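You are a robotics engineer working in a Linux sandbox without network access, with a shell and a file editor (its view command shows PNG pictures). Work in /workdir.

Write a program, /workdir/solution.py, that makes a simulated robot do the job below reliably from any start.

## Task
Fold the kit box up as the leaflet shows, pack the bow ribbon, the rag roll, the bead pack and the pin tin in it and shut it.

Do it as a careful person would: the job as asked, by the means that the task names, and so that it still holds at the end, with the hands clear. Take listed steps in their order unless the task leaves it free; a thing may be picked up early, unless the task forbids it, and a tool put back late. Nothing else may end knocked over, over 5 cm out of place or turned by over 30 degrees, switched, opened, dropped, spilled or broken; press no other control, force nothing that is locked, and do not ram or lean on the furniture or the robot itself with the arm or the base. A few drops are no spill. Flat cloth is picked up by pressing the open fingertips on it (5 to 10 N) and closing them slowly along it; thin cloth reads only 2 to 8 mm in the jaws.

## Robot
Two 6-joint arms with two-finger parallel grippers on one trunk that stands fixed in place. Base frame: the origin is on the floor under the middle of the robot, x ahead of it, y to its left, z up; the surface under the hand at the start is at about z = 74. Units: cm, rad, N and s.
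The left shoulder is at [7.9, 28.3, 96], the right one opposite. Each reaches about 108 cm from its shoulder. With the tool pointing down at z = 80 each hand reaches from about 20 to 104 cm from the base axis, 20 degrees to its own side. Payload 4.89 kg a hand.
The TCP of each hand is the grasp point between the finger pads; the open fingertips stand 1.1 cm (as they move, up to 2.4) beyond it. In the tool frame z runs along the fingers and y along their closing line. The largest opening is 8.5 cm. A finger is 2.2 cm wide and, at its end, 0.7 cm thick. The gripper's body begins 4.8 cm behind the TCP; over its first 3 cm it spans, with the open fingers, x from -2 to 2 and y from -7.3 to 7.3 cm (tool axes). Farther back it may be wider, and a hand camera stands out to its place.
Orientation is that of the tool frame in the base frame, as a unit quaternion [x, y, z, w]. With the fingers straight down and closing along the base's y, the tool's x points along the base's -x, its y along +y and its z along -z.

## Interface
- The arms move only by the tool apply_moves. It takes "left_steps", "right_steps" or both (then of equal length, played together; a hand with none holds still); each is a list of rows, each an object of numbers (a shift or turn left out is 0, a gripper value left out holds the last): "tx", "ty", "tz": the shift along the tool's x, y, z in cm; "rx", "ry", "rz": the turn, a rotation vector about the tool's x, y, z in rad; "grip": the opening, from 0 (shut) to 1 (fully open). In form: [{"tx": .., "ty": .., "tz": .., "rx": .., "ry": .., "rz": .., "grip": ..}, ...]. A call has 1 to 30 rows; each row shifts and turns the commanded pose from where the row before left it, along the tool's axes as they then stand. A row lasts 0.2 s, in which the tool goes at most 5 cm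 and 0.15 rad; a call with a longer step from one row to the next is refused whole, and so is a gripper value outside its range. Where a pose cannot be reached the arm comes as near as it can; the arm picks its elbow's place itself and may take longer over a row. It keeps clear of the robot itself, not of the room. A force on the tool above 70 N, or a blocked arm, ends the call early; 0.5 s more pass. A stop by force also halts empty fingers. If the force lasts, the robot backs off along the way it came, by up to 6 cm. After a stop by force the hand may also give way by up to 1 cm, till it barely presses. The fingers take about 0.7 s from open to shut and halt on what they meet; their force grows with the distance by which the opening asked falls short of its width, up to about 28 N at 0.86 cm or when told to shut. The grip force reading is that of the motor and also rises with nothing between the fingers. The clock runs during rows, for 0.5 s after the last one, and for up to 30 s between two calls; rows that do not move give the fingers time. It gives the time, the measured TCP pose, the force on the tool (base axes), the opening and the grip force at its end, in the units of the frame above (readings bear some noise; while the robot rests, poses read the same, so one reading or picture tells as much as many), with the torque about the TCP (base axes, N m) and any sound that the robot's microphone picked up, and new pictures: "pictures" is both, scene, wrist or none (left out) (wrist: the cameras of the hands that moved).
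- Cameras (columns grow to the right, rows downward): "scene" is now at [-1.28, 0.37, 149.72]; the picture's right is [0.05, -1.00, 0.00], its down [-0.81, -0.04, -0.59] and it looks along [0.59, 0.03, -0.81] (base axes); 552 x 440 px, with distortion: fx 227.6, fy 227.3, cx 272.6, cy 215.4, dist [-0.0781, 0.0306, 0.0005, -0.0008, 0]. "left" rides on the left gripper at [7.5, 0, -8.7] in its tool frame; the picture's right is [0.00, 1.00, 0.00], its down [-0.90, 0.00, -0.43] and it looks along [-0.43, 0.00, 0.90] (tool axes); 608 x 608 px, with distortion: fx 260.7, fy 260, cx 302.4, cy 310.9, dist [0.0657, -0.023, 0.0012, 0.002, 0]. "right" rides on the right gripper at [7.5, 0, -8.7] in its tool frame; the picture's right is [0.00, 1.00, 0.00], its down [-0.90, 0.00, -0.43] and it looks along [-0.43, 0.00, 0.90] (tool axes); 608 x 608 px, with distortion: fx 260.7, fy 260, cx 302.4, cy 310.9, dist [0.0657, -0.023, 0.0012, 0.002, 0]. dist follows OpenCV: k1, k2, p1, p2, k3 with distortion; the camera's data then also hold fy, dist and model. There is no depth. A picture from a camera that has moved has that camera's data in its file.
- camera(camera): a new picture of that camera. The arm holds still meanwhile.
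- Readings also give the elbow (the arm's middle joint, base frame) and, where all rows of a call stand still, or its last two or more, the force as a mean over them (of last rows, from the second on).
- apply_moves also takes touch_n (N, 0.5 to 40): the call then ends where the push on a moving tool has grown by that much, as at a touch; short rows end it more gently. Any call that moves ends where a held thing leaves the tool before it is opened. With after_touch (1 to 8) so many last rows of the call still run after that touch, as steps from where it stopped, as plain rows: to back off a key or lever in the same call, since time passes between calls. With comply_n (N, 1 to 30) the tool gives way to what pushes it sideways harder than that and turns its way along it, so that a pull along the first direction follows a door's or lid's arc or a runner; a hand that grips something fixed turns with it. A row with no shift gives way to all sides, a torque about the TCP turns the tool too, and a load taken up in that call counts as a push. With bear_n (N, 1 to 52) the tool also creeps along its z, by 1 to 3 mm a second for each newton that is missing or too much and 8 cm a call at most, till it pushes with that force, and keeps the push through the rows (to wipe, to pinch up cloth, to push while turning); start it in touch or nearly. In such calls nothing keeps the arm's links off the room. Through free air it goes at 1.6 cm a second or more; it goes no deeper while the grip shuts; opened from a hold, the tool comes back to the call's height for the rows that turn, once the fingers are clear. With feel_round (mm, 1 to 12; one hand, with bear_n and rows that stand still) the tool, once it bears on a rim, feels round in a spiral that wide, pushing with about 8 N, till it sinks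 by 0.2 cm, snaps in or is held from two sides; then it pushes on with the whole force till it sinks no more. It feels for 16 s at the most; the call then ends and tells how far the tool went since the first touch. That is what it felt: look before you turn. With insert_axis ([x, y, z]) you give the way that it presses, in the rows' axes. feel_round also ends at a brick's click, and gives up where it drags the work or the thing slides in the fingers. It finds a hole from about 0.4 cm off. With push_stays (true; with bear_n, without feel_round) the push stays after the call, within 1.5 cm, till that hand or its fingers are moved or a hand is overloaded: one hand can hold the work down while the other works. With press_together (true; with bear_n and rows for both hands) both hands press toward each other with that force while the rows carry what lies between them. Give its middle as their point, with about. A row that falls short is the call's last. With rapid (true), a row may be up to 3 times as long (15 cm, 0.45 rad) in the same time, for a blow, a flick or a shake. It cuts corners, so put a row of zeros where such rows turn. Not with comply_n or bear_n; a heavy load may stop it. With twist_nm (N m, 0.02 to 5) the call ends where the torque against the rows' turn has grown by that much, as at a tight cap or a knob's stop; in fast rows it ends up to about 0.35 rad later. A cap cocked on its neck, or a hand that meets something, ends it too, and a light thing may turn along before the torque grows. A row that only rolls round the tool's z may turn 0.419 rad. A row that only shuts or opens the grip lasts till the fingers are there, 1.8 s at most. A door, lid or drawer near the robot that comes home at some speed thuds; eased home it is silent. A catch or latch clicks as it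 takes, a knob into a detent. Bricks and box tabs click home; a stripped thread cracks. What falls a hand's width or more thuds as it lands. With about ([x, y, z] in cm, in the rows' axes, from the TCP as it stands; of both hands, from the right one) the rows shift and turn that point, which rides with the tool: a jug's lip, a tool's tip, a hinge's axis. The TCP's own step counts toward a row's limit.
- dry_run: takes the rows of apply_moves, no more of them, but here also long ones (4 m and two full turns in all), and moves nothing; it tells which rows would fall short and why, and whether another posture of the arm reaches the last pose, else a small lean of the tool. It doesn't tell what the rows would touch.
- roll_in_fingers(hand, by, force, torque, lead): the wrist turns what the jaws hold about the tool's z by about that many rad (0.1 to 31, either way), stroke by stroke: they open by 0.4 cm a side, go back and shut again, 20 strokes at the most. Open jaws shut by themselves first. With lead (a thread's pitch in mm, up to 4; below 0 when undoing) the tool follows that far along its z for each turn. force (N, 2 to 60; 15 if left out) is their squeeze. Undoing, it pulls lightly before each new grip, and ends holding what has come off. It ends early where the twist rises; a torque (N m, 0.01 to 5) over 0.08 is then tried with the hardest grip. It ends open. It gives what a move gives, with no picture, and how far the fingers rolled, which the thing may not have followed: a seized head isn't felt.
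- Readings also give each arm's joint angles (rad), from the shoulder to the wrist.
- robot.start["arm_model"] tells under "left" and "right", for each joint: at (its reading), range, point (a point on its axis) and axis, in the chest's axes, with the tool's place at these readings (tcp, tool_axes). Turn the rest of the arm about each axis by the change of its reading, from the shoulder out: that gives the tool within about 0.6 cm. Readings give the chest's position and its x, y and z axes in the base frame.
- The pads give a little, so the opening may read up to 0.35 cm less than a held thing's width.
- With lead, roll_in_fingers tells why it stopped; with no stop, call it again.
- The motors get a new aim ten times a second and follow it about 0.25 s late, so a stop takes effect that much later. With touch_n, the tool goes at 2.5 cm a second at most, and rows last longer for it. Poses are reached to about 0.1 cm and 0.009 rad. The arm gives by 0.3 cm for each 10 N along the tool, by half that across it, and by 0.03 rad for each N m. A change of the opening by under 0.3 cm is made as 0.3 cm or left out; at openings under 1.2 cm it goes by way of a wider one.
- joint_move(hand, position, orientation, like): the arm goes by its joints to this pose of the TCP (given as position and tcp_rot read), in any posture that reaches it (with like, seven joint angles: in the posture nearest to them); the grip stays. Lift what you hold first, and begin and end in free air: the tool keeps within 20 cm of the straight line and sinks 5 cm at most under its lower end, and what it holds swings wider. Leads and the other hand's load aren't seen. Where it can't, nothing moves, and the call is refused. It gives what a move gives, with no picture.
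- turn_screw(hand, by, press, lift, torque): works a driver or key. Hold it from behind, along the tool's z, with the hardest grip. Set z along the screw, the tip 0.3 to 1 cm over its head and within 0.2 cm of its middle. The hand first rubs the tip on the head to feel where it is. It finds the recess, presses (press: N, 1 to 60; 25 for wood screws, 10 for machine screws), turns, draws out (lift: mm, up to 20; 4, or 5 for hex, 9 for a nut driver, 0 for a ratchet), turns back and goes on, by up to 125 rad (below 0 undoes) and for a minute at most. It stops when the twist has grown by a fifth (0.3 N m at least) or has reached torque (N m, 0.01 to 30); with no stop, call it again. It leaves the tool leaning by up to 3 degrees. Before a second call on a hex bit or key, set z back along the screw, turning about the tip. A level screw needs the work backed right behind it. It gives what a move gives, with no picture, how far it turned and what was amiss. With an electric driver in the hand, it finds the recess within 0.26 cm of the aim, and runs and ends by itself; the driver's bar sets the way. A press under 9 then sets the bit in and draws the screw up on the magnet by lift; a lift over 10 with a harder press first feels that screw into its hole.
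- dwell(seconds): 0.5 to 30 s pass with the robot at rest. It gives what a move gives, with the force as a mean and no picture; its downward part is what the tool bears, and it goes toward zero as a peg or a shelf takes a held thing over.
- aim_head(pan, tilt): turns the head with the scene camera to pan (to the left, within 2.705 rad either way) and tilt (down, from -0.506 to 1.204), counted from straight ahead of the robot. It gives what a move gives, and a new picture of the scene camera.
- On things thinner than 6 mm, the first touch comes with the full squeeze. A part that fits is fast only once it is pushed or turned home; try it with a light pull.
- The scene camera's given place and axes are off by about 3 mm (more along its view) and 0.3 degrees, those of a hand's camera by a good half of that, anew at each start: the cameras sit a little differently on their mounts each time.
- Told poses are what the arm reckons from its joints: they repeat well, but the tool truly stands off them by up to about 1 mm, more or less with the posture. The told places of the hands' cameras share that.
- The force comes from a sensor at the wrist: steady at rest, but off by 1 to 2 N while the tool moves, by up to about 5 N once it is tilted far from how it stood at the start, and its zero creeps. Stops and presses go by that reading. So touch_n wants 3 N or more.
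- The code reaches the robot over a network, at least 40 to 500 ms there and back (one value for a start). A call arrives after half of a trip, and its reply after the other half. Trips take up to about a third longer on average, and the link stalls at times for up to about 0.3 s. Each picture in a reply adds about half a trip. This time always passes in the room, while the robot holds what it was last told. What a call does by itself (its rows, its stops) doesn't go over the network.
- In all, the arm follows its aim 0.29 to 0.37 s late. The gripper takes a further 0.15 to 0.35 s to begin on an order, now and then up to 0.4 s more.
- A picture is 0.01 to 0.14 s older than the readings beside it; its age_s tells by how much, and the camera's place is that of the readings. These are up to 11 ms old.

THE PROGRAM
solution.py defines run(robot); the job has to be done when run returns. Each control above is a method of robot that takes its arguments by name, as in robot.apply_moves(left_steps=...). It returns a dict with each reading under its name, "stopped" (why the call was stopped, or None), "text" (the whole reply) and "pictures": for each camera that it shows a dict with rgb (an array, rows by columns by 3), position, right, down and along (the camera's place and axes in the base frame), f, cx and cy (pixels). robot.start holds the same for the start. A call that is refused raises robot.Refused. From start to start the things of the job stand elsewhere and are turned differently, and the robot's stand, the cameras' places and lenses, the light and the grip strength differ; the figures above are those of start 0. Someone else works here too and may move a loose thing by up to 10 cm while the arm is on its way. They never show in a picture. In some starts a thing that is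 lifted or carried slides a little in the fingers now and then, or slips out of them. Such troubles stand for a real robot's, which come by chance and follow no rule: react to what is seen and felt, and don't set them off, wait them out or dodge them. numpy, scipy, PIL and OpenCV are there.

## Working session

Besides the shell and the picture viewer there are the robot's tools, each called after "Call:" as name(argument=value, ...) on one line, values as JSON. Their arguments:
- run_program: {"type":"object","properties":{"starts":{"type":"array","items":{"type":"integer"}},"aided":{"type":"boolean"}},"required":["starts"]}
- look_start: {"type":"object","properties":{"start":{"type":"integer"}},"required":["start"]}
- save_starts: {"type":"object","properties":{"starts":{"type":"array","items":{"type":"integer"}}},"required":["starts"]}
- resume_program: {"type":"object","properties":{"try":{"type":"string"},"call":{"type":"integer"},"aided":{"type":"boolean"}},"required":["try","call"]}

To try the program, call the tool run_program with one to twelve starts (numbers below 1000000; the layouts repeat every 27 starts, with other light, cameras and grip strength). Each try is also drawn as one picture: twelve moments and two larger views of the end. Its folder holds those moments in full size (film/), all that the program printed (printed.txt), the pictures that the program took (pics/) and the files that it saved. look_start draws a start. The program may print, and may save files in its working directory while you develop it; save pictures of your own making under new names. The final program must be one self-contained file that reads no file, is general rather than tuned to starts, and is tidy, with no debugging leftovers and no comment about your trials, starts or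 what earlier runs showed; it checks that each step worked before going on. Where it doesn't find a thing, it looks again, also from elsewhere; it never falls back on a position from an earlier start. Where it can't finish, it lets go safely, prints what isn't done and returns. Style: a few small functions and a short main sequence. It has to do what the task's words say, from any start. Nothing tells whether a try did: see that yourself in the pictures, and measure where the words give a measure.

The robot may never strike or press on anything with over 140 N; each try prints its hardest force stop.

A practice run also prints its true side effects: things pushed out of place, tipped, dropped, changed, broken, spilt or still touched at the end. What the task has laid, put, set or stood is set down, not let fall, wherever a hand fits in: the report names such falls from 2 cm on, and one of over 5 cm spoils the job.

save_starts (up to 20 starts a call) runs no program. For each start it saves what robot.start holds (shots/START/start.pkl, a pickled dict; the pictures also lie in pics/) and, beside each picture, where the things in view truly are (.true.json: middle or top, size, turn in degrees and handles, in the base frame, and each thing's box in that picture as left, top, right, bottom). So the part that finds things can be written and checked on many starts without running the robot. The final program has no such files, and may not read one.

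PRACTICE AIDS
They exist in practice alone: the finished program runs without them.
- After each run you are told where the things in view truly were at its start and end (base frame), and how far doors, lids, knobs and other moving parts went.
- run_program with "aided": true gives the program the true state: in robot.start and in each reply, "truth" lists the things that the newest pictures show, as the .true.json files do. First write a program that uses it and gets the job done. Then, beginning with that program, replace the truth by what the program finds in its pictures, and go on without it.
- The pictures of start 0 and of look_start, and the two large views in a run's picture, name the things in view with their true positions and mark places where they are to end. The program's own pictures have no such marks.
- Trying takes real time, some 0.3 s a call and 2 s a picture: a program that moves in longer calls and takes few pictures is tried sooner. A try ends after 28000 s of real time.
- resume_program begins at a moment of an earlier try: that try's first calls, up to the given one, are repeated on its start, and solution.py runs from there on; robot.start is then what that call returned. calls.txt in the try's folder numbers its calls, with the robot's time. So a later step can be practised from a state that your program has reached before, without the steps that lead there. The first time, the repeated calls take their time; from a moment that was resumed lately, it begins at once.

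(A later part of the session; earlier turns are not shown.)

Call:
run_program(starts=[165,166,168,171,174,175,176,178,180,183,185,187])

```text
start 165: the program ran to its end; ended at 2091 s after 560 calls; force stops 0; side effects: none; picture: runs/106_start165/film.png
truly, at the start (base frame, cm): kit box middle [75.6, -17.0, 74.1], turned -137.0 degrees; bow ribbon middle [47.7, 0.0, 76.1], turned -53.0 degrees; kit box inside top [75.8, -17.1, 74.3], turned -137.0 degrees; rag roll middle [54.5, 5.1, 76.2], turned -53.0 degrees; bead pack middle [61.1, 10.0, 76.1], turned -53.0 degrees; pin tin middle [67.7, 14.9, 76.0], turned -53.0 degrees; kit box right back ear middle [74.3, -34.3, 74.1], turned to 0.0 degrees (shut 90.0, open 0.0); kit box right side middle [66.3, -25.7, 74.1], turned to 0.0 degrees (shut 90.0, open 0.0); kit box right lid wing middle [83.0, -42.2, 74.1], turned to 0.0 degrees (shut 90.0, open 0.0); kit box back wall middle [83.7, -25.6, 74.1], turned to -0.0 degrees (shut 90.0, open 0.0); kit box right front ear middle [58.3, -17.1, 74.1], turned to -0.0 degrees (shut 90.0, open 0.0); kit box lid middle [91.4, -33.9, 74.1], turned to 0.0 degrees (shut 90.0, open 0.0); goods board middle [57.7, 7.5, 74.4], turned -53.0 degrees; kit box front wall middle [67.6, -8.3, 74.1], turned to -0.0 degrees (shut 90.0, open 0.0); kit box wall top middle [65.5, -6.1, 74.1], turned to -0.0 degrees (shut 90.0, open 0.0); kit box left back ear middle [93.0, -16.8, 74.1], turned to 0.0 degrees (shut 90.0, open 0.0)
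truly, at the end (base frame, cm): 
truly, parts that move: kit box right back ear turns from 90 (shut) to 0 (open) degrees: 0 at the start, -26.1 to 156.9 on the way, 91.9 at the end; kit box right side turns from 90 (shut) to 0 (open) degrees: 0 at the start, 0 to 146.8 on the way, 90.3 at the end; kit box right lid wing turns from 90 (shut) to 0 (open) degrees: 0 at the start, 0 to 167.4 on the way, 93.2 at the end; kit box back wall turns from 90 (shut) to 0 (open) degrees: -0 at the start, -2.7 to 90.5 on the way, 87.9 at the end; kit box right front ear turns from 90 (shut) to 0 (open) degrees: -0 at the start, -25.7 to 156.8 on the way, 89.6 at the end; kit box lid turns from 90 (shut) to 0 (open) degrees: 0 at the start, -1.3 to 93.3 on the way, 93.3 at the end; kit box front wall turns from 90 (shut) to 0 (open) degrees: -0 at the start, -0.6 to 90.5 on the way, 89.5 at the end; kit box wall top turns from 90 (shut) to 0 (open) degrees: -0 at the start, -0.4 to 97.9 on the way, 92 at the end

start 166: the program ran to its end; ended at 1939 s after 517 calls; force stops 0; side effects: none; picture: runs/106_start166/film.png
truly, at the start (base frame, cm): kit box middle [40.0, -56.5, 74.1], turned 175.0 degrees; bow ribbon middle [67.8, -13.4, 76.1], turned 114.0 degrees; kit box inside top [40.0, -56.6, 74.3], turned 175.0 degrees; rag roll middle [60.0, -16.8, 76.2], turned 114.0 degrees; bead pack middle [52.5, -20.1, 76.1], turned 114.0 degrees; pin tin middle [44.8, -23.4, 76.0], turned 114.0 degrees; goods board middle [56.3, -18.4, 74.4], turned 114.0 degrees; kit box front wall middle [41.1, -44.7, 74.1], turned to -0.0 degrees (shut 90.0, open 0.0); kit box wall top middle [41.3, -41.7, 74.1], turned to -0.0 degrees (shut 90.0, open 0.0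); kit box left side middle [52.8, -57.6, 74.1], turned to 0.0 degrees (shut 90.0, open 0.0); kit box left front ear middle [53.8, -45.9, 74.1], turned to -0.0 degrees (shut 90.0, open 0.0); kit box inner wall middle [41.6, -38.8, 74.1], turned to -0.0 degrees (shut 90.0, open 0.0); kit box right side middle [27.2, -55.3, 74.1], turned to 0.0 degrees (shut 90.0, open 0.0); kit box right front ear middle [28.3, -43.6, 74.1], turned to -0.0 degrees (shut 90.0, open 0.0); kit box back wall middle [38.9, -68.2, 74.1], turned to -0.0 degrees (shut 90.0, open 0.0); kit box left back ear middle [51.7, -69.3, 74.1], turned to 0.0 degrees (shut 90.0, open 0.0)
truly, at the end (base frame, cm): kit box middle [44.4, -46.9, 74.1], turned 174.0 degrees; kit box inside top [44.3, -47.0, 74.3], turned 174.0 degrees; kit box back wall middle [43.4, -56.1, 76.8], turned to 87.8 degrees (shut 90.0, open 0.0); kit box lid middle [44.3, -47.5, 79.4], turned to 92.6 degrees (shut 90.0, open 0.0); kit box left back ear middle [50.6, -56.3, 76.8], turned to 90.9 degrees (shut 90.0, open 0.0); kit box left lid wing middle [53.9, -48.2, 77.3], turned to 92.4 degrees (shut 90.0, open 0.0); kit box left side middle [54.5, -47.9, 76.8], turned to 89.8 degrees (shut 90.0, open 0.0); kit box right lid wing middle [34.7, -46.2, 77.3], turned to 90.5 degrees (shut 90.0, open 0.0); kit box right side middle [34.2, -45.8, 76.8], turned to 89.4 degrees (shut 90.0, open 0.0); kit box wall top middle [45.3, -38.0, 79.5], turned to 90.3 degrees (shut 90.0, open 0.0); kit box lid flap middle [45.2, -38.9, 77.1], turned to 87.2 degrees (shut 90.0, open 0.0); kit box inner wall middle [45.3, -38.4, 76.8], turned to 89.0 degrees (shut 90.0, open 0.0); kit box front wall middle [45.3, -37.7, 76.8], turned to 89.5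 degrees (shut 90.0, open 0.0); box leaflet middle [81.4, -57.3, 87.3], turned -85.0 degrees
truly, parts that move: kit box front wall turns from 90 (shut) to 0 (open) degrees: -0 at the start, -4.5 to 91.1 on the way, 89.5 at the end; kit box wall top turns from 90 (shut) to 0 (open) degrees: -0 at the start, -0.5 to 97.6 on the way, 90.3 at the end; kit box left side turns from 90 (shut) to 0 (open) degrees: 0 at the start, 0 to 143.5 on the way, 89.8 at the end; kit box left front ear turns from 90 (shut) to 0 (open) degrees: -0 at the start, -16.7 to 156.9 on the way, 89.6 at the end; kit box inner wall turns from 90 (shut) to 0 (open) degrees: -0 at the start, -0.2 to 110 on the way, 89 at the end; kit box right side turns from 90 (shut) to 0 (open) degrees: 0 at the start, 0 to 146.6 on the way, 89.4 at the end; kit box right front ear turns from 90 (shut) to 0 (open) degrees: -0 at the start, -25.1 to 157 on the way, 89.6 at the end; kit box back wall turns from 90 (shut) to 0 (open) degrees: -0 at the start, -2.8 to 90.5 on the way, 87.8 at the end

start 168: the program ran to its end; ended at 1916 s after 538 calls; force stops 0; side effects: none; picture: runs/106_start168/film.png
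truly, at the start (base frame, cm): kit box middle [43.6, -53.3, 74.1], turned 157.0 degrees; bow ribbon middle [72.8, -27.5, 76.1], turned 77.0 degrees; kit box inside top [43.6, -53.5, 74.3], turned 157.0 degrees; rag roll middle [64.6, -25.6, 76.2], turned 77.0 degrees; bead pack middle [56.6, -23.8, 76.1], turned 77.0 degrees; pin tin middle [48.5, -22.0, 76.0], turned 77.0 degrees; kit box back wall middle [39.1, -64.3, 74.1], turned to -0.0 degrees (shut 90.0, open 0.0); kit box left side middle [55.5, -58.3, 74.1], turned to 0.0 degrees (shut 90.0, open 0.0); kit box left back ear middle [50.9, -69.1, 74.1], turned to 0.0 degrees (shut 90.0, open 0.0); kit box front wall middle [48.2, -42.4, 74.1], turned to -0.0 degrees (shut 90.0, open 0.0); kit box right side middle [31.8, -48.4, 74.1], turned to 0.0 degrees (shut 90.0, open 0.0); kit box right back ear middle [27.3, -59.2, 74.1], turned to 0.0 degrees (shut 90.0, open 0.0); kit box wall top middle [49.4, -39.7, 74.1], turned to -0.0 degrees (shut 90.0, open 0.0); kit box left front ear middle [60.0, -47.5, 74.1], turned to -0.0 degrees (shut 90.0, open 0.0); kit box lid middle [34.7, -74.7, 74.1], turned to 0.0 degrees (shut 90.0, open 0.0); goods board middle [60.7, -24.8, 74.4], turned 77.0 degrees
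truly, at the end (base frame, cm): kit box middle [48.7, -46.1, 74.1], turned -176.0 degrees; kit box inside top [48.7, -46.2, 74.3], turned -176.0 degrees; kit box back wall middle [49.4, -55.3, 76.8], turned to 87.7 degrees (shut 90.0, open 0.0); kit box lid middle [48.7, -46.8, 79.3], turned to 93.3 degrees (shut 90.0, open 0.0); kit box left back ear middle [56.5, -54.3, 76.8], turned to 89.6 degrees (shut 90.0, open 0.0); kit box right lid wing middle [39.1, -47.2, 77.2], turned to 92.4 degrees (shut 90.0, open 0.0); kit box right side middle [38.6, -46.8, 76.8], turned to 89.9 degrees (shut 90.0, open 0.0); kit box left lid wing middle [58.4, -45.7, 77.2], turned to 90.3 degrees (shut 90.0, open 0.0); kit box left side middle [58.8, -45.3, 76.8], turned to 89.9 degrees (shut 90.0, open 0.0); kit box wall top middle [48.0, -37.2, 79.5], turned to 90.2 degrees (shut 90.0, open 0.0); box leaflet middle [75.1, -60.0, 87.3], turned -93.0 degrees; kit box lid flap middle [48.1, -38.1, 76.9], turned to 86.4 degrees (shut 90.0, open 0.0); kit box inner wall middle [48.0, -37.6, 76.8], turned to 89.0 degrees (shut 90.0, open 0.0); kit box right front ear middle [40.8, -37.8, 76.8], turned to 89.6 degrees (shut 90.0, open 0.0); kit box front wall middle [48.0, -36.9, 76.8], turned to 89.5 degrees (shut 90.0, open 0.0)
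truly, parts that move: kit box back wall turns from 90 (shut) to 0 (open) degrees: -0 at the start, -1.3 to 90.5 on the way, 87.7 at the end; kit box left side turns from 90 (shut) to 0 (open) degrees: 0 at the start, 0 to 145.7 on the way, 89.9 at the end; kit box left back ear turns from 90 (shut) to 0 (open) degrees: 0 at the start, -22.9 to 156.1 on the way, 89.6 at the end; kit box front wall turns from 90 (shut) to 0 (open) degrees: -0 at the start, -3.3 to 90.6 on the way, 89.5 at the end; kit box right side turns from 90 (shut) to 0 (open) degrees: 0 at the start, 0 to 146.2 on the way, 89.9 at the end; kit box right back ear turns from 90 (shut) to 0 (open) degrees: 0 at the start, -24.3 to 157.2 on the way, 89.5 at the end; kit box wall top turns from 90 (shut) to 0 (open) degrees: -0 at the start, -0.6 to 97.2 on the way, 90.2 at the end; kit box left front ear turns from 90 (shut) to 0 (open) degrees: -0 at the start, -22.6 to 157.1 on the way, 89.6 at the end

start 171: the program ran to its end; ended at 2010 s after 553 calls; force stops 0; side effects: none; picture: runs/106_start171/film.png
truly, at the start (base frame, cm): kit box middle [33.5, -54.4, 74.1], turned -174.0 degrees; bow ribbon middle [27.2, -20.2, 76.1], turned -92.0 degrees; kit box inside top [33.5, -54.6, 74.3], turned -174.0 degrees; rag roll middle [35.7, -20.6, 76.2], turned -92.0 degrees; bead pack middle [43.9, -20.9, 76.1], turned -92.0 degrees; pin tin middle [52.2, -21.3, 76.0], turned -92.0 degrees; kit box left side middle [46.3, -53.2, 74.1], turned to 0.0 degrees (shut 90.0, open 0.0); goods board middle [39.7, -20.7, 74.4], turned -92.0 degrees; kit box left back ear middle [47.4, -64.9, 74.1], turned to 0.0 degrees (shut 90.0, open 0.0); kit box left front ear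 middle [45.1, -41.5, 74.1], turned to -0.0 degrees (shut 90.0, open 0.0); box leaflet middle [74.1, -44.0, 87.3], turned -76.0 degrees; kit box back wall middle [34.7, -66.2, 74.1], turned to -0.0 degrees (shut 90.0, open 0.0); kit box front wall middle [32.4, -42.7, 74.1], turned to -0.0 degrees (shut 90.0, open 0.0); kit box wall top middle [32.1, -39.7, 74.1], turned to -0.0 degrees (shut 90.0, open 0.0); kit box left lid wing middle [47.5, -76.7, 74.1], turned to 0.0 degrees (shut 90.0, open 0.0); kit box inner wall middle [31.8, -36.8, 74.1], turned to -0.0 degrees (shut 90.0, open 0.0)
truly, at the end (base frame, cm): kit box middle [46.1, -47.5, 74.1], turned -178.0 degrees; kit box inside top [46.1, -47.7, 74.3], turned -178.0 degrees; kit box lid middle [46.1, -48.2, 79.3], turned to 93.3 degrees (shut 90.0, open 0.0); kit box back wall middle [46.4, -56.7, 76.8], turned to 87.7 degrees (shut 90.0, open 0.0); kit box left back ear middle [53.6, -56.1, 76.8], turned to 90.1 degrees (shut 90.0, open 0.0); kit box right lid wing middle [36.5, -48.2, 77.2], turned to 93.0 degrees (shut 90.0, open 0.0); kit box left lid wing middle [55.8, -47.6, 77.2], turned to 90.5 degrees (shut 90.0, open 0.0); kit box right side middle [35.9, -47.8, 76.8], turned to 89.5 degrees (shut 90.0, open 0.0); kit box left side middle [56.3, -47.2, 76.8], turned to 89.8 degrees (shut 90.0, open 0.0); kit box wall top middle [45.9, -38.6, 79.4], turned to 92.5 degrees (shut 90.0, open 0.0); kit box lid flap middle [45.9, -39.5, 76.9], turned to 86.5 degrees (shut 90.0, open 0.0); kit box inner wall middle [45.9, -39.0, 76.8], turned to 86.8 degrees (shut 90.0, open 0.0); kit box front wall middle [45.9, -38.3, 76.8], turned to 89.5 degrees (shut 90.0, open 0.0); kit box right front ear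 middle [38.6, -38.9, 76.8], turned to 89.6 degrees (shut 90.0, open 0.0); box leaflet middle [74.1, -44.0, 87.3], turned -76.0 degrees
truly, parts that move: kit box left side turns from 90 (shut) to 0 (open) degrees: 0 at the start, 0 to 146.1 on the way, 89.8 at the end; kit box left back ear turns from 90 (shut) to 0 (open) degrees: 0 at the start, -23.9 to 157.8 on the way, 90.1 at the end; kit box left front ear turns from 90 (shut) to 0 (open) degrees: -0 at the start, -23.6 to 156.6 on the way, 89.6 at the end; kit box back wall turns from 90 (shut) to 0 (open) degrees: -0 at the start, -2.7 to 90.5 on the way, 87.7 at the end; kit box front wall turns from 90 (shut) to 0 (open) degrees: -0 at the start, -3 to 90.6 on the way, 89.5 at the end; kit box wall top turns from 90 (shut) to 0 (open) degrees: -0 at the start, -0.5 to 97.3 on the way, 92.5 at the end; kit box left lid wing turns from 90 (shut) to 0 (open) degrees: 0 at the start, 0 to 162.4 on the way, 90.5 at the end; kit box inner wall turns from 90 (shut) to 0 (open) degrees: -0 at the start, -0.1 to 107 on the way, 86.8 at the end

start 174: the program ran to its end; ended at 1910 s after 543 calls; force stops 0; side effects: none; picture: runs/106_start174/film.png
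truly, at the start (base frame, cm): kit box middle [69.2, 5.5, 74.1], turned -160.0 degrees; bow ribbon middle [70.4, 36.9, 76.1], turned 103.0 degrees; kit box inside top [69.3, 5.3, 74.3], turned -160.0 degrees; rag roll middle [62.1, 35.0, 76.2], turned 103.0 degrees; bead pack middle [54.2, 33.2, 76.1], turned 103.0 degrees; pin tin middle [46.1, 31.4, 76.0], turned 103.0 degrees; kit box right side middle [57.2, 1.1, 74.1], turned to 0.0 degrees (shut 90.0, open 0.0); kit box right back ear middle [61.3, -9.9, 74.1], turned to 0.0 degrees (shut 90.0, open 0.0); kit box right front ear middle [53.2, 12.1, 74.1], turned to -0.0 degrees (shut 90.0, open 0.0); kit box back wall middle [73.3, -5.6, 74.1], turned to -0.0 degrees (shut 90.0, open 0.0); goods board middle [58.2, 34.2, 74.4], turned 103.0 degrees; kit box right lid wing middle [66.3, -20.6, 74.1], turned to 0.0 degrees (shut 90.0, open 0.0); kit box front wall middle [65.2, 16.6, 74.1], turned to -0.0 degrees (shut 90.0, open 0.0); kit box lid middle [77.2, -16.2, 74.1], turned to 0.0 degrees (shut 90.0, open 0.0); kit box wall top middle [64.1, 19.4, 74.1], turned to -0.0 degrees (shut 90.0, open 0.0); kit box inner wall middle [63.1, 22.2, 74.1], turned to -0.0 degrees (shut 90.0, open 0.0)
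truly, at the end (base frame, cm): kit box middle [70.8, 21.4, 74.1], turned -155.0 degrees; goods board middle [57.9, 35.1, 74.4], turned 106.0 degrees
truly, parts that move: kit box right side turns from 90 (shut) to 0 (open) degrees: 0 at the start, 0 to 145.7 on the way, 90.1 at the end; kit box right back ear turns from 90 (shut) to 0 (open) degrees: 0 at the start, -22.9 to 157.8 on the way, 91.8 at the end; kit box right front ear turns from 90 (shut) to 0 (open) degrees: -0 at the start, -22.6 to 156.9 on the way, 89.6 at the end; kit box back wall turns from 90 (shut) to 0 (open) degrees: -0 at the start, -4.5 to 90.5 on the way, 87.9 at the end; kit box right lid wing turns from 90 (shut) to 0 (open) degrees: 0 at the start, 0 to 169 on the way, 94.1 at the end; kit box front wall turns from 90 (shut) to 0 (open) degrees: -0 at the start, -0 to 90.6 on the way, 89.5 at the end; kit box lid turns from 90 (shut) to 0 (open) degrees: 0 at the start, -1.1 to 93.3 on the way, 93.3 at the end; kit box wall top turns from 90 (shut) to 0 (open) degrees: -0 at the start, -0.1 to 97.4 on the way, 89.5 at the end

start 175: the program ran to its end; ended at 1884 s after 541 calls; force stops 0; side effects: none; picture: runs/106_start175/film.png
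truly, at the start (base frame, cm): kit box middle [74.2, -4.8, 74.1], turned -125.0 degrees; bow ribbon middle [48.9, 9.9, 76.1], turned -28.0 degrees; kit box inside top [74.4, -4.8, 74.3], turned -125.0 degrees; rag roll middle [52.9, 17.3, 76.2], turned -28.0 degrees; bead pack middle [56.8, 24.5, 76.1], turned -28.0 degrees; pin tin middle [60.7, 31.8, 76.0], turned -28.0 degrees; kit box right front ear middle [57.2, -8.4, 74.1], turned to -0.0 degrees (shut 90.0, open 0.0); kit box right side middle [66.8, -15.2, 74.1], turned to 0.0 degrees (shut 90.0, open 0.0); kit box front wall middle [64.6, 2.1, 74.1], turned to -0.0 degrees (shut 90.0, open 0.0); kit box wall top middle [62.1, 3.8, 74.1], turned to -0.0 degrees (shut 90.0, open 0.0); kit box inner wall middle [59.8, 5.5, 74.1], turned to -0.0 degrees (shut 90.0, open 0.0); goods board middle [54.8, 20.8, 74.4], turned -28.0 degrees; kit box right back ear middle [76.4, -22.0, 74.1], turned to 0.0 degrees (shut 90.0, open 0.0); kit box left front ear middle [72.1, 12.5, 74.1], turned to -0.0 degrees (shut 90.0, open 0.0); kit box back wall middle [83.9, -11.6, 74.1], turned to -0.0 degrees (shut 90.0, open 0.0); kit box left side middle [81.6, 5.7, 74.1], turned to 0.0 degrees (shut 90.0, open 0.0)
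truly, at the end (base frame, cm): 
truly, parts that move: kit box right front ear turns from 90 (shut) to 0 (open) degrees: -0 at the start, -14.2 to 156.7 on the way, 89.6 at the end; kit box right side turns from 90 (shut) to 0 (open) degrees: 0 at the start, 0 to 142.8 on the way, 89.6 at the end; kit box front wall turns from 90 (shut) to 0 (open) degrees: -0 at the start, -0 to 90.7 on the way, 89.5 at the end; kit box wall top turns from 90 (shut) to 0 (open) degrees: -0 at the start, -0 to 97.3 on the way, 87.7 at the end; kit box inner wall turns from 90 (shut) to 0 (open) degrees: -0 at the start, -0 to 109.3 on the way, 91.6 at the end; kit box right back ear turns from 90 (shut) to 0 (open) degrees: 0 at the start, -14.4 to 157.3 on the way, 92 at the end; kit box left front ear turns from 90 (shut) to 0 (open) degrees: -0 at the start, -15.3 to 156.6 on the way, 89.6 at the end; kit box back wall turns from 90 (shut) to 0 (open) degrees: -0 at the start, -1.8 to 90.5 on the way, 87.9 at the end

start 176: the program ran to its end; ended at 2179 s after 550 calls; force stops 0; side effects: none; picture: runs/106_start176/film.png
truly, at the start (base frame, cm): kit box middle [69.3, -9.6, 74.1], turned -134.0 degrees; bow ribbon middle [44.9, 9.8, 76.1], turned -54.0 degrees; kit box inside top [69.4, -9.7, 74.3], turned -134.0 degrees; rag roll middle [51.8, 14.8, 76.2], turned -54.0 degrees; bead pack middle [58.5, 19.6, 76.1], turned -54.0 degrees; pin tin middle [65.2, 24.4, 76.0], turned -54.0 degrees; kit box right side middle [60.4, -18.8, 74.1], turned to -0.0 degrees (shut 90.0, open 0.0); kit box right front ear middle [52.0, -10.7, 74.1], turned to -0.0 degrees (shut 90.0, open 0.0); kit box front wall middle [60.8, -1.4, 74.1], turned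 to -0.0 degrees (shut 90.0, open 0.0); kit box wall top middle [58.6, 0.7, 74.1], turned to -0.0 degrees (shut 90.0, open 0.0); kit box inner wall middle [56.5, 2.7, 74.1], turned to -0.0 degrees (shut 90.0, open 0.0); goods board middle [55.1, 17.1, 74.4], turned -54.0 degrees; kit box right back ear middle [68.9, -26.9, 74.1], turned to 0.0 degrees (shut 90.0, open 0.0); kit box back wall middle [77.8, -17.8, 74.1], turned to -0.0 degrees (shut 90.0, open 0.0); kit box left side middle [78.2, -0.3, 74.1], turned to 0.0 degrees (shut 90.0, open 0.0); kit box left front ear middle [69.7, 7.8, 74.1], turned to -0.0 degrees (shut 90.0, open 0.0)
truly, at the end (base frame, cm): 
truly, parts that move: kit box right side turns from 90 (shut) to 0 (open) degrees: -0 at the start, -0 to 147.2 on the way, 90 at the end; kit box right front ear turns from 90 (shut) to 0 (open) degrees: -0 at the start, -27.1 to 157 on the way, 89.6 at the end; kit box front wall turns from 90 (shut) to 0 (open) degrees: -0 at the start, -2.6 to 90.5 on the way, 89.5 at the end; kit box wall top turns from 90 (shut) to 0 (open) degrees: -0 at the start, -0.4 to 97.6 on the way, 88.4 at the end; kit box inner wall turns from 90 (shut) to 0 (open) degrees: -0 at the start, -0.2 to 108.8 on the way, 90.8 at the end; kit box right back ear turns from 90 (shut) to 0 (open) degrees: 0 at the start, -27.4 to 157 on the way, 90.6 at the end; kit box back wall turns from 90 (shut) to 0 (open) degrees: -0 at the start, -1.9 to 90.5 on the way, 87.7 at the end; kit box left side turns from 90 (shut) to 0 (open) degrees: 0 at the start, 0 to 145.8 on the way, 89.5 at the end

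start 178: the program ran to its end; ended at 2096 s after 588 calls; force stops 0; side effects: none; picture: runs/106_start178/film.png
truly, at the start (base frame, cm): kit box middle [33.7, -49.9, 74.1], turned 176.0 degrees; bow ribbon middle [26.2, -22.7, 76.1], turned -94.0 degrees; kit box inside top [33.6, -50.0, 74.3], turned 176.0 degrees; rag roll middle [34.6, -23.2, 76.2], turned -94.0 degrees; bead pack middle [42.8, -23.8, 76.1], turned -94.0 degrees; pin tin middle [51.1, -24.3, 76.0], turned -94.0 degrees; box leaflet middle [74.5, -46.6, 87.3], turned -91.0 degrees; kit box left back ear middle [45.7, -62.4, 74.1], turned to 0.0 degrees (shut 90.0, open 0.0); kit box left side middle [46.5, -50.7, 74.1], turned to 0.0 degrees (shut 90.0, open 0.0); goods board middle [38.6, -23.5, 74.4], turned -94.0 degrees; kit box left lid wing middle [44.0, -74.0, 74.1], turned to 0.0 degrees (shut 90.0, open 0.0); kit box left front ear middle [47.2, -38.9, 74.1], turned to -0.0 degrees (shut 90.0, open 0.0); kit box back wall middle [32.9, -61.7, 74.1], turned to -0.0 degrees (shut 90.0, open 0.0); kit box inner wall middle [34.7, -32.1, 74.1], turned to -0.0 degrees (shut 90.0, open 0.0); kit box lid middle [32.2, -73.0, 74.1], turned to 0.0 degrees (shut 90.0, open 0.0); kit box wall top middle [34.6, -35.1, 74.1], turned to -0.0 degrees (shut 90.0, open 0.0)
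truly, at the end (base frame, cm): kit box middle [42.8, -49.1, 74.1], turned -173.0 degrees; kit box inside top [42.8, -49.3, 74.3], turned -173.0 degrees; kit box lid middle [42.9, -49.8, 79.3], turned to 93.0 degrees (shut 90.0, open 0.0); kit box back wall middle [43.9, -58.3, 76.8], turned to 87.8 degrees (shut 90.0, open 0.0); kit box left back ear middle [51.0, -57.0, 76.8], turned to 90.9 degrees (shut 90.0, open 0.0); kit box left lid wing middle [52.4, -48.3, 77.2], turned to 91.3 degrees (shut 90.0, open 0.0); kit box left side middle [52.9, -47.9, 76.8], turned to 89.9 degrees (shut 90.0, open 0.0); kit box right lid wing middle [33.3, -50.6, 77.2], turned to 92.0 degrees (shut 90.0, open 0.0); kit box wall top middle [41.7, -40.3, 79.5], turned to 89.4 degrees (shut 90.0, open 0.0); kit box right side middle [32.7, -50.3, 76.8], turned to 89.5 degrees (shut 90.0, open 0.0); kit box lid flap middle [41.8, -41.1, 77.0], turned to 86.8 degrees (shut 90.0, open 0.0); kit box inner wall middle [41.8, -40.7, 76.9], turned to 89.8 degrees (shut 90.0, open 0.0); kit box front wall middle [41.7, -40.0, 76.8], turned to 89.5 degrees (shut 90.0, open 0.0); box leaflet middle [74.5, -46.6, 87.3], turned -91.0 degrees
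truly, parts that move: kit box left back ear turns from 90 (shut) to 0 (open) degrees: 0 at the start, -12.2 to 156.5 on the way, 90.9 at the end; kit box left side turns from 90 (shut) to 0 (open) degrees: 0 at the start, 0 to 141.8 on the way, 89.9 at the end; kit box left lid wing turns from 90 (shut) to 0 (open) degrees: 0 at the start, 0 to 167.5 on the way, 91.3 at the end; kit box left front ear turns from 90 (shut) to 0 (open) degrees: -0 at the start, -12 to 156.6 on the way, 89.6 at the end; kit box back wall turns from 90 (shut) to 0 (open) degrees: -0 at the start, -2.7 to 90.5 on the way, 87.8 at the end; kit box inner wall turns from 90 (shut) to 0 (open) degrees: -0 at the start, -0.1 to 109.3 on the way, 89.8 at the end; kit box lid turns from 90 (shut) to 0 (open) degrees: 0 at the start, -1.1 to 93 on the way, 93 at the end; kit box wall top turns from 90 (shut) to 0 (open) degrees: -0 at the start, -0.5 to 96.1 on the way, 89.4 at the end

start 180: the program ran to its end; ended at 2133 s after 602 calls; force stops 0; side effects: none; picture: runs/106_start180/film.png
truly, at the start (base frame, cm): kit box middle [39.3, -65.2, 74.1], turned 172.0 degrees; bow ribbon middle [54.9, -22.9, 76.1], turned 114.0 degrees; kit box inside top [39.3, -65.3, 74.3], turned 172.0 degrees; rag roll middle [47.1, -26.4, 76.2], turned 114.0 degrees; bead pack middle [39.6, -29.7, 76.1], turned 114.0 degrees; pin tin middle [32.1, -33.1, 76.0], turned 114.0 degrees; kit box right front ear middle [28.4, -51.7, 74.1], turned to -0.0 degrees (shut 90.0, open 0.0); kit box wall top middle [41.5, -50.5, 74.1], turned to -0.0 degrees (shut 90.0, open 0.0); kit box front wall middle [41.0, -53.5, 74.1], turned to -0.0 degrees (shut 90.0, open 0.0); kit box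 inner wall middle [41.9, -47.6, 74.1], turned to -0.0 degrees (shut 90.0, open 0.0); kit box right side middle [26.6, -63.3, 74.1], turned to 0.0 degrees (shut 90.0, open 0.0); kit box left front ear middle [53.7, -55.4, 74.1], turned to -0.0 degrees (shut 90.0, open 0.0); goods board middle [43.5, -28.0, 74.4], turned 114.0 degrees; kit box left side middle [52.0, -67.0, 74.1], turned to 0.0 degrees (shut 90.0, open 0.0); kit box right back ear middle [24.9, -74.9, 74.1], turned to 0.0 degrees (shut 90.0, open 0.0); kit box back wall middle [37.6, -76.9, 74.1], turned to -0.0 degrees (shut 90.0, open 0.0)
truly, at the end (base frame, cm): kit box middle [43.3, -49.3, 74.1], turned -172.0 degrees; kit box inside top [43.3, -49.4, 74.3], turned -172.0 degrees; kit box lid middle [43.4, -49.9, 79.3], turned to 93.0 degrees (shut 90.0, open 0.0); kit box back wall middle [44.6, -58.4, 76.8], turned to 87.9 degrees (shut 90.0, open 0.0); kit box left back ear middle [51.7, -56.9, 76.8], turned to 91.4 degrees (shut 90.0, open 0.0); kit box left lid wing middle [52.9, -48.3, 77.2], turned to 91.8 degrees (shut 90.0, open 0.0); kit box right lid wing middle [33.8, -50.9, 77.2], turned to 92.2 degrees (shut 90.0, open 0.0); kit box left side middle [53.4, -47.9, 76.8], turned to 89.5 degrees (shut 90.0, open 0.0); kit box right side middle [33.2, -50.6, 76.8], turned to 89.5 degrees (shut 90.0, open 0.0); kit box wall top middle [42.1, -40.5, 79.4], turned to 92.4 degrees (shut 90.0, open 0.0); box leaflet middle [70.4, -69.1, 87.3], turned -104.0 degrees; kit box lid flap middle [42.2, -41.3, 77.0], turned to 86.8 degrees (shut 90.0, open 0.0); kit box inner wall middle [42.1, -40.9, 76.8], turned to 86.8 degrees (shut 90.0, open 0.0); kit box front wall middle [42.0, -40.2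, 76.8], turned to 89.5 degrees (shut 90.0, open 0.0)
truly, parts that move: kit box right front ear turns from 90 (shut) to 0 (open) degrees: -0 at the start, -27.5 to 158.1 on the way, 89.6 at the end; kit box wall top turns from 90 (shut) to 0 (open) degrees: -0 at the start, -0.5 to 97.9 on the way, 92.4 at the end; kit box front wall turns from 90 (shut) to 0 (open) degrees: -0 at the start, -4.6 to 91.2 on the way, 89.5 at the end; kit box inner wall turns from 90 (shut) to 0 (open) degrees: -0 at the start, -0.1 to 109.4 on the way, 86.8 at the end; kit box right side turns from 90 (shut) to 0 (open) degrees: 0 at the start, 0 to 147.4 on the way, 89.5 at the end; kit box left front ear turns from 90 (shut) to 0 (open) degrees: -0 at the start, -13.7 to 157.3 on the way, 89.6 at the end; kit box left side turns from 90 (shut) to 0 (open) degrees: 0 at the start, 0 to 142.6 on the way, 89.5 at the end; kit box right back ear turns from 90 (shut) to 0 (open) degrees: 0 at the start, -27.9 to 157.1 on the way, 90.1 at the end

start 183: the program ran to its end; ended at 2033 s after 582 calls; force stops 1, the hardest at 70 N; side effects: none; picture: runs/106_start183/film.png
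truly, at the start (base frame, cm): kit box middle [45.4, -60.4, 74.1], turned -157.0 degrees; bow ribbon middle [34.6, -24.9, 76.1], turned -74.0 degrees; kit box inside top [45.5, -60.6, 74.3], turned -157.0 degrees; rag roll middle [42.8, -22.5, 76.2], turned -74.0 degrees; bead pack middle [50.7, -20.2, 76.1], turned -74.0 degrees; pin tin middle [58.6, -17.9, 76.0], turned -74.0 degrees; kit box front wall middle [40.7, -49.5, 74.1], turned to -0.0 degrees (shut 90.0, open 0.0); kit box left side middle [57.2, -55.3, 74.1], turned to 0.0 degrees (shut 90.0, open 0.0); kit box left front ear middle [52.5, -44.6, 74.1], turned to -0.0 degrees (shut 90.0, open 0.0); kit box wall top middle [39.6, -46.8, 74.1], turned to -0.0 degrees (shut 90.0, open 0.0); kit box inner wall middle [38.4, -44.1, 74.1], turned to -0.0 degrees (shut 90.0, open 0.0); goods board middle [46.6, -21.4, 74.4], turned -74.0 degrees; kit box back wall middle [50.1, -71.3, 74.1], turned to -0.0 degrees (shut 90.0, open 0.0); kit box left back ear middle [61.8, -66.2, 74.1], turned to 0.0 degrees (shut 90.0, open 0.0); kit box right side middle [33.6, -65.5, 74.1], turned to 0.0 degrees (shut 90.0, open 0.0); kit box right front ear middle [29.0, -54.7, 74.1], turned to -0.0 degrees (shut 90.0, open 0.0)
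truly, at the end (base frame, cm): kit box middle [47.3, -46.7, 74.1], turned -178.0 degrees; kit box inside top [47.3, -46.8, 74.3], turned -178.0 degrees; kit box back wall middle [47.6, -55.9, 76.8], turned to 87.8 degrees (shut 90.0, open 0.0); kit box lid middle [47.3, -47.4, 79.3], turned to 93.2 degrees (shut 90.0, open 0.0); kit box left back ear middle [54.8, -55.1, 76.8], turned to 90.8 degrees (shut 90.0, open 0.0); kit box right lid wing middle [37.6, -47.4, 77.2], turned to 90.3 degrees (shut 90.0, open 0.0); kit box right side middle [37.1, -47.1, 76.8], turned to 89.7 degrees (shut 90.0, open 0.0); kit box left lid wing middle [56.9, -46.7, 77.2], turned to 92.9 degrees (shut 90.0, open 0.0); kit box left side middle [57.4, -46.2, 76.8], turned to 90.1 degrees (shut 90.0, open 0.0); kit box wall top middle [46.9, -37.8, 79.4], turned to 94.3 degrees (shut 90.0, open 0.0); kit box lid flap middle [46.9, -38.6, 76.9], turned to 86.6 degrees (shut 90.0, open 0.0); kit box inner wall middle [46.9, -38.2, 76.8], turned to 84.9 degrees (shut 90.0, open 0.0); kit box front wall middle [46.9, -37.5, 76.8], turned to 89.5 degrees (shut 90.0, open 0.0); kit box right front ear middle [39.7, -38.1, 76.8], turned to 89.6 degrees (shut 90.0, open 0.0); box leaflet middle [79.3, -48.5, 87.3], turned -85.0 degrees
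truly, parts that move: kit box front wall turns from 90 (shut) to 0 (open) degrees: -0 at the start, -2.8 to 90.6 on the way, 89.5 at the end; kit box left side turns from 90 (shut) to 0 (open) degrees: 0 at the start, 0 to 147.8 on the way, 90.1 at the end; kit box left front ear turns from 90 (shut) to 0 (open) degrees: -0 at the start, -27.8 to 156.6 on the way, 89.6 at the end; kit box wall top turns from 90 (shut) to 0 (open) degrees: -0 at the start, -0.5 to 97.5 on the way, 94.3 at the end; kit box inner wall turns from 90 (shut) to 0 (open) degrees: -0 at the start, -0 to 108.7 on the way, 84.9 at the end; kit box back wall turns from 90 (shut) to 0 (open) degrees: -0 at the start, -2.8 to 90.5 on the way, 87.8 at the end; kit box left back ear turns from 90 (shut) to 0 (open) degrees: 0 at the start, -27.8 to 156.8 on the way, 90.8 at the end; kit box right side turns from 90 (shut) to 0 (open) degrees: 0 at the start, 0 to 147.3 on the way, 89.7 at the end

start 185: the program ran to its end; ended at 1803 s after 492 calls; force stops 0; side effects: none; picture: runs/106_start185/film.png
truly, at the start (base frame, cm): kit box middle [44.7, -61.0, 74.1], turned 155.0 degrees; bow ribbon middle [52.0, -28.3, 76.1], turned -61.0 degrees; kit box inside top [44.6, -61.2, 74.3], turned 155.0 degrees; rag roll middle [59.4, -24.2, 76.2], turned -61.0 degrees; bead pack middle [66.5, -20.1, 76.1], turned -61.0 degrees; pin tin middle [73.8, -16.1, 76.0], turned -61.0 degrees; kit box right front ear middle [38.0, -45.0, 74.1], turned to -0.0 degrees (shut 90.0, open 0.0); kit box right side middle [33.1, -55.7, 74.1], turned to 0.0 degrees (shut 90.0, open 0.0); kit box front wall middle [49.7, -50.3, 74.1], turned to -0.0 degrees (shut 90.0, open 0.0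); goods board middle [62.9, -22.2, 74.4], turned -61.0 degrees; kit box wall top middle [50.9, -47.6, 74.1], turned to -0.0 degrees (shut 90.0, open 0.0); kit box inner wall middle [52.2, -44.9, 74.1], turned to -0.0 degrees (shut 90.0, open 0.0); kit box right back ear middle [28.2, -66.3, 74.1], turned to 0.0 degrees (shut 90.0, open 0.0); kit box back wall middle [39.7, -71.8, 74.1], turned to -0.0 degrees (shut 90.0, open 0.0); kit box left front ear middle [61.3, -55.8, 74.1], turned to -0.0 degrees (shut 90.0, open 0.0); kit box left side middle [56.3, -66.4, 74.1], turned to 0.0 degrees (shut 90.0, open 0.0)
truly, at the end (base frame, cm): kit box middle [45.2, -47.8, 74.1], turned -173.0 degrees; kit box inside top [45.3, -48.0, 74.3], turned -173.0 degrees; kit box lid middle [45.3, -48.5, 79.4], turned to 92.8 degrees (shut 90.0, open 0.0); kit box back wall middle [46.3, -57.0, 76.8], turned to 87.7 degrees (shut 90.0, open 0.0); kit box left back ear middle [53.5, -55.7, 76.8], turned to 90.5 degrees (shut 90.0, open 0.0); kit box right lid wing middle [35.8, -49.3, 77.3], turned to 92.9 degrees (shut 90.0, open 0.0); kit box left lid wing middle [54.8, -47.1, 77.3], turned to 92.6 degrees (shut 90.0, open 0.0); kit box right side middle [35.1, -49.0, 76.8], turned to 89.4 degrees (shut 90.0, open 0.0); kit box left side middle [55.3, -46.6, 76.8], turned to 90.0 degrees (shut 90.0, open 0.0); kit box wall top middle [44.2, -39.0, 79.4], turned to 90.5 degrees (shut 90.0, open 0.0); kit box lid flap middle [44.3, -39.9, 77.1], turned to 87.0 degrees (shut 90.0, open 0.0); kit box inner wall middle [44.2, -39.4, 76.8], turned to 88.7 degrees (shut 90.0, open 0.0); kit box front wall middle [44.2, -38.7, 76.8], turned to 89.5 degrees (shut 90.0, open 0.0);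 kit box right front ear middle [37.0, -39.9, 76.8], turned to 89.6 degrees (shut 90.0, open 0.0); box leaflet middle [76.6, -63.7, 87.3], turned -102.0 degrees
truly, parts that move: kit box right front ear turns from 90 (shut) to 0 (open) degrees: -0 at the start, -22.4 to 157.4 on the way, 89.6 at the end; kit box right side turns from 90 (shut) to 0 (open) degrees: 0 at the start, 0 to 145.7 on the way, 89.4 at the end; kit box front wall turns from 90 (shut) to 0 (open) degrees: -0 at the start, -1.7 to 90.5 on the way, 89.5 at the end; kit box wall top turns from 90 (shut) to 0 (open) degrees: -0 at the start, -0.5 to 96.7 on the way, 90.5 at the end; kit box inner wall turns from 90 (shut) to 0 (open) degrees: -0 at the start, -0 to 109.5 on the way, 88.7 at the end; kit box right back ear turns from 90 (shut) to 0 (open) degrees: 0 at the start, -22.7 to 156.7 on the way, 90.5 at the end; kit box back wall turns from 90 (shut) to 0 (open) degrees: -0 at the start, -1.3 to 90.5 on the way, 87.7 at the end; kit box left front ear turns from 90 (shut) to 0 (open) degrees: -0 at the start, -21.1 to 157.5 on the way, 89.6 at the end

start 187: the program ran to its end; ended at 1996 s after 560 calls; force stops 0; side effects: none; picture: runs/106_start187/film.png
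truly, at the start (base frame, cm): kit box middle [36.0, -55.0, 74.1], turned 158.0 degrees; bow ribbon middle [31.3, -20.7, 76.1], turned -93.0 degrees; kit box inside top [35.9, -55.1, 74.3], turned 158.0 degrees; rag roll middle [39.8, -21.1, 76.2], turned -93.0 degrees; bead pack middle [48.0, -21.6, 76.1], turned -93.0 degrees; pin tin middle [56.2, -22.1, 76.0], turned -93.0 degrees; kit box left side middle [47.9, -59.8, 74.1], turned to 0.0 degrees (shut 90.0, open 0.0); kit box left back ear middle [43.4, -70.7, 74.1], turned to 0.0 degrees (shut 90.0, open 0.0); kit box back wall middle [31.5, -65.9, 74.1], turned to -0.0 degrees (shut 90.0, open 0.0); kit box left front ear middle [52.3, -48.9, 74.1], turned to -0.0 degrees (shut 90.0, open 0.0); box leaflet middle [74.0, -64.3, 87.3], turned -90.0 degrees; kit box left lid wing middle [38.0, -81.2, 74.1], turned to 0.0 degrees (shut 90.0, open 0.0); kit box front wall middle [40.5, -44.0, 74.1], turned to -0.0 degrees (shut 90.0, open 0.0); goods board middle [43.8, -21.4, 74.4], turned -93.0 degrees; kit box lid middle [27.2, -76.4, 74.1], turned to -0.0 degrees (shut 90.0, open 0.0); kit box wall top middle [41.6, -41.3, 74.1], turned to -0.0 degrees (shut 90.0, open 0.0)
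truly, at the end (base frame, cm): kit box middle [40.8, -50.0, 74.1], turned -171.0 degrees; kit box inside top [40.8, -50.2, 74.3], turned -171.0 degrees; kit box lid middle [40.9, -50.7, 79.4], turned to 92.6 degrees (shut 90.0, open 0.0); kit box back wall middle [42.3, -59.2, 76.8], turned to 87.9 degrees (shut 90.0, open 0.0); kit box left lid wing middle [50.5, -48.9, 77.3], turned to 89.3 degrees (shut 90.0, open 0.0); kit box left side middle [50.8, -48.4, 76.8], turned to 89.9 degrees (shut 90.0, open 0.0); kit box right lid wing middle [31.4, -51.9, 77.3], turned to 92.8 degrees (shut 90.0, open 0.0); kit box wall top middle [39.4, -41.3, 79.4], turned to 91.0 degrees (shut 90.0, open 0.0); kit box right side middle [30.7, -51.6, 76.8], turned to 89.4 degrees (shut 90.0, open 0.0); kit box lid flap middle [39.5, -42.1, 77.1], turned to 87.2 degrees (shut 90.0, open 0.0); kit box inner wall middle [39.5, -41.7, 76.8], turned to 88.2 degrees (shut 90.0, open 0.0); kit box front wall middle [39.3, -41.0, 76.8], turned to 89.5 degrees (shut 90.0, open 0.0); box leaflet middle [74.4, -64.5, 87.3], turned -91.0 degrees
truly, parts that move: kit box left side turns from 90 (shut) to 0 (open) degrees: 0 at the start, 0 to 142.5 on the way, 89.9 at the end; kit box left back ear turns from 90 (shut) to 0 (open) degrees: 0 at the start, -13.8 to 157.1 on the way, 91.8 at the end; kit box back wall turns from 90 (shut) to 0 (open) degrees: -0 at the start, -1.4 to 90.5 on the way, 87.9 at the end; kit box left front ear turns from 90 (shut) to 0 (open) degrees: -0 at the start, -13.6 to 157 on the way, 89.6 at the end; kit box left lid wing turns from 90 (shut) to 0 (open) degrees: 0 at the start, 0 to 161 on the way, 89.3 at the end; kit box front wall turns from 90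 (shut) to 0 (open) degrees: -0 at the start, -3.9 to 90.6 on the way, 89.5 at the end; kit box lid turns from 90 (shut) to 0 (open) degrees: -0 at the start, -1.8 to 92.6 on the way, 92.6 at the end; kit box wall top turns from 90 (shut) to 0 (open) degrees: -0 at the start, -0.5 to 96.4 on the way, 91 at the end
```

```bash
cd /workdir && md5sum solution.py final_candidate.py && for d in runs/106_start*; do echo "== $d"; cat $d/printed.txt | head -20; wc -l $d/calls.txt; ls $d | tr '\n' ' '; ls $d/pics | wc -l; done
```

```text
253854f43d8125c4546cf6253386b52f  solution.py
253854f43d8125c4546cf6253386b52f  final_candidate.py
== runs/106_start165
560 runs/106_start165/calls.txt
calls.txt film film.png pics printed.txt solution.py 304
== runs/106_start166
517 runs/106_start166/calls.txt
calls.txt film film.png pics printed.txt solution.py 276
== runs/106_start168
538 runs/106_start168/calls.txt
calls.txt film film.png pics printed.txt solution.py 294
== runs/106_start171
553 runs/106_start171/calls.txt
calls.txt film film.png pics printed.txt solution.py 298
== runs/106_start174
543 runs/106_start174/calls.txt
calls.txt film film.png pics printed.txt solution.py 300
== runs/106_start175
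541 runs/106_start175/calls.txt
calls.txt film film.png pics printed.txt solution.py 282
== runs/106_start176
550 runs/106_start176/calls.txt
calls.txt film film.png pics printed.txt solution.py 300
== runs/106_start178
588 runs/106_start178/calls.txt
calls.txt film film.png pics printed.txt solution.py 310
== runs/106_start180
602 runs/106_start180/calls.txt
calls.txt film film.png pics printed.txt solution.py 318
== runs/106_start183
582 runs/106_start183/calls.txt
calls.txt film film.png pics printed.txt solution.py 312
== runs/106_start185
492 runs/106_start185/calls.txt
calls.txt film film.png pics printed.txt solution.py 262
== runs/106_start187
560 runs/106_start187/calls.txt
calls.txt film film.png pics printed.txt solution.py 304
```

```bash
cd /workdir && cat mont.py && ls runs/106_start175/film runs/106_start175/pics | head -150 && head -40 runs/106_start175/calls.txt
```

```text
import sys,glob,cv2,numpy as np
d=glob.glob(f"runs/{sys.argv[1]}*")[0]; size=int(sys.argv[2]); ims=[]
for n in sys.argv[3:]:
    f=glob.glob(f'{d}/pics/{n}*.png')[0]; im=cv2.imread(f); im=cv2.resize(im,(size,size*im.shape[0]//im.shape[1]),interpolation=cv2.INTER_AREA)
    im=np.pad(im,((0,size-im.shape[0]),(0,0),(0,0))); cv2.putText(im,n,(5,20),0,0.6,(0,255,255),2); ims.append(im)
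c=min(len(ims),max(1,1250//size))
while len(ims)%c: ims.append(0*ims[0])
cv2.imwrite('m1.png',np.vstack([np.hstack(ims[i:i+c]) for i in range(0,len(ims),c)]))
runs/106_start175/film:
00_0s.png
01_50s.png
02_101s.png
03_185s.png
04_259s.png
05_433s.png
06_615s.png
07_904s.png
08_1062s.png
09_1309s.png
10_1533s.png
11_1884s.png

runs/106_start175/pics:
000_left.json
000_left.png
000_right.json
000_right.png
000_scene.json
000_scene.png
007_scene.json
007_scene.png
008_scene.json
008_scene.png
012_left.json
012_left.png
014_left.json
014_left.png
017_left.json
017_left.png
020_right.json
020_right.png
022_right.json
022_right.png
028_right.json
028_right.png
035_left.json
035_left.png
043_left.json
043_left.png
046_left.json
046_left.png
050_left.json
050_left.png
058_left.json
058_left.png
060_left.json
060_left.png
064_left.json
064_left.png
072_left.json
072_left.png
074_left.json
074_left.png
078_left.json
078_left.png
086_left.json
086_left.png
088_left.json
088_left.png
092_left.json
092_left.png
099_left.json
099_left.png
102_left.json
102_left.png
104_left.json
104_left.png
111_left.json
111_left.png
113_left.json
113_left.png
116_left.json
116_left.png
125_left.json
125_left.png
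127_left.json
127_left.png
131_right.json
131_right.png
138_right.json
138_right.png
140_right.json
140_right.png
142_right.json
142_right.png
148_right.json
148_right.png
150_right.json
150_right.png
153_right.json
153_right.png
158_right.json
158_right.png
160_right.json
160_right.png
163_right.json
163_right.png
170_right.json
170_right.png
173_right.json
173_right.png
175_right.json
175_right.png
184_right.json
184_right.png
186_right.json
186_right.png
189_left.json
189_left.png
201_left.json
201_left.png
203_left.json
203_left.png
206_left.json
206_left.png
217_left.json
217_left.png
222_left.json
222_left.png
224_left.json
224_left.png
228_left.json
228_left.png
231_left.json
231_left.png
234_right.json
234_right.png
244_right.json
244_right.png
247_right.json
247_right.png
252_right.json
252_right.png
261_right.json
261_right.png
266_right.json
266_right.png
269_right.json
269_right.png
277_right.json
277_right.png
279_right.json
279_right.png
281_right.json
281_right.png
311_right.json
311_right.png
313_right.json
1 1.6 s apply_moves
2 2.5 s apply_moves
3 7.0 s apply_moves
4 13.3 s apply_moves
5 14.4 s aim_head
6 14.5 s camera
7 24.5 s apply_moves
8 26.0 s apply_moves
9 26.1 s camera
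10 29.1 s apply_moves
11 29.2 s camera
12 32.4 s apply_moves
13 32.5 s camera
14 39.1 s apply_moves
15 39.2 s camera
16 42.7 s apply_moves
17 42.8 s camera
18 49.6 s apply_moves
19 51.1 s apply_moves
20 55.8 s apply_moves
21 55.9 s camera
22 67.1 s apply_moves
23 69.4 s apply_moves
24 76.1 s apply_moves
25 77.0 s apply_moves
26 77.1 s camera
27 79.6 s apply_moves
28 86.5 s apply_moves
29 88.8 s apply_moves
30 95.5 s apply_moves
31 96.7 s apply_moves
32 96.7 s camera
33 101.2 s apply_moves
34 101.2 s camera
35 108.8 s apply_moves
36 110.3 s apply_moves
37 110.4 s camera
38 113.0 s apply_moves
39 119.3 s apply_moves
40 121.3 s apply_moves
```

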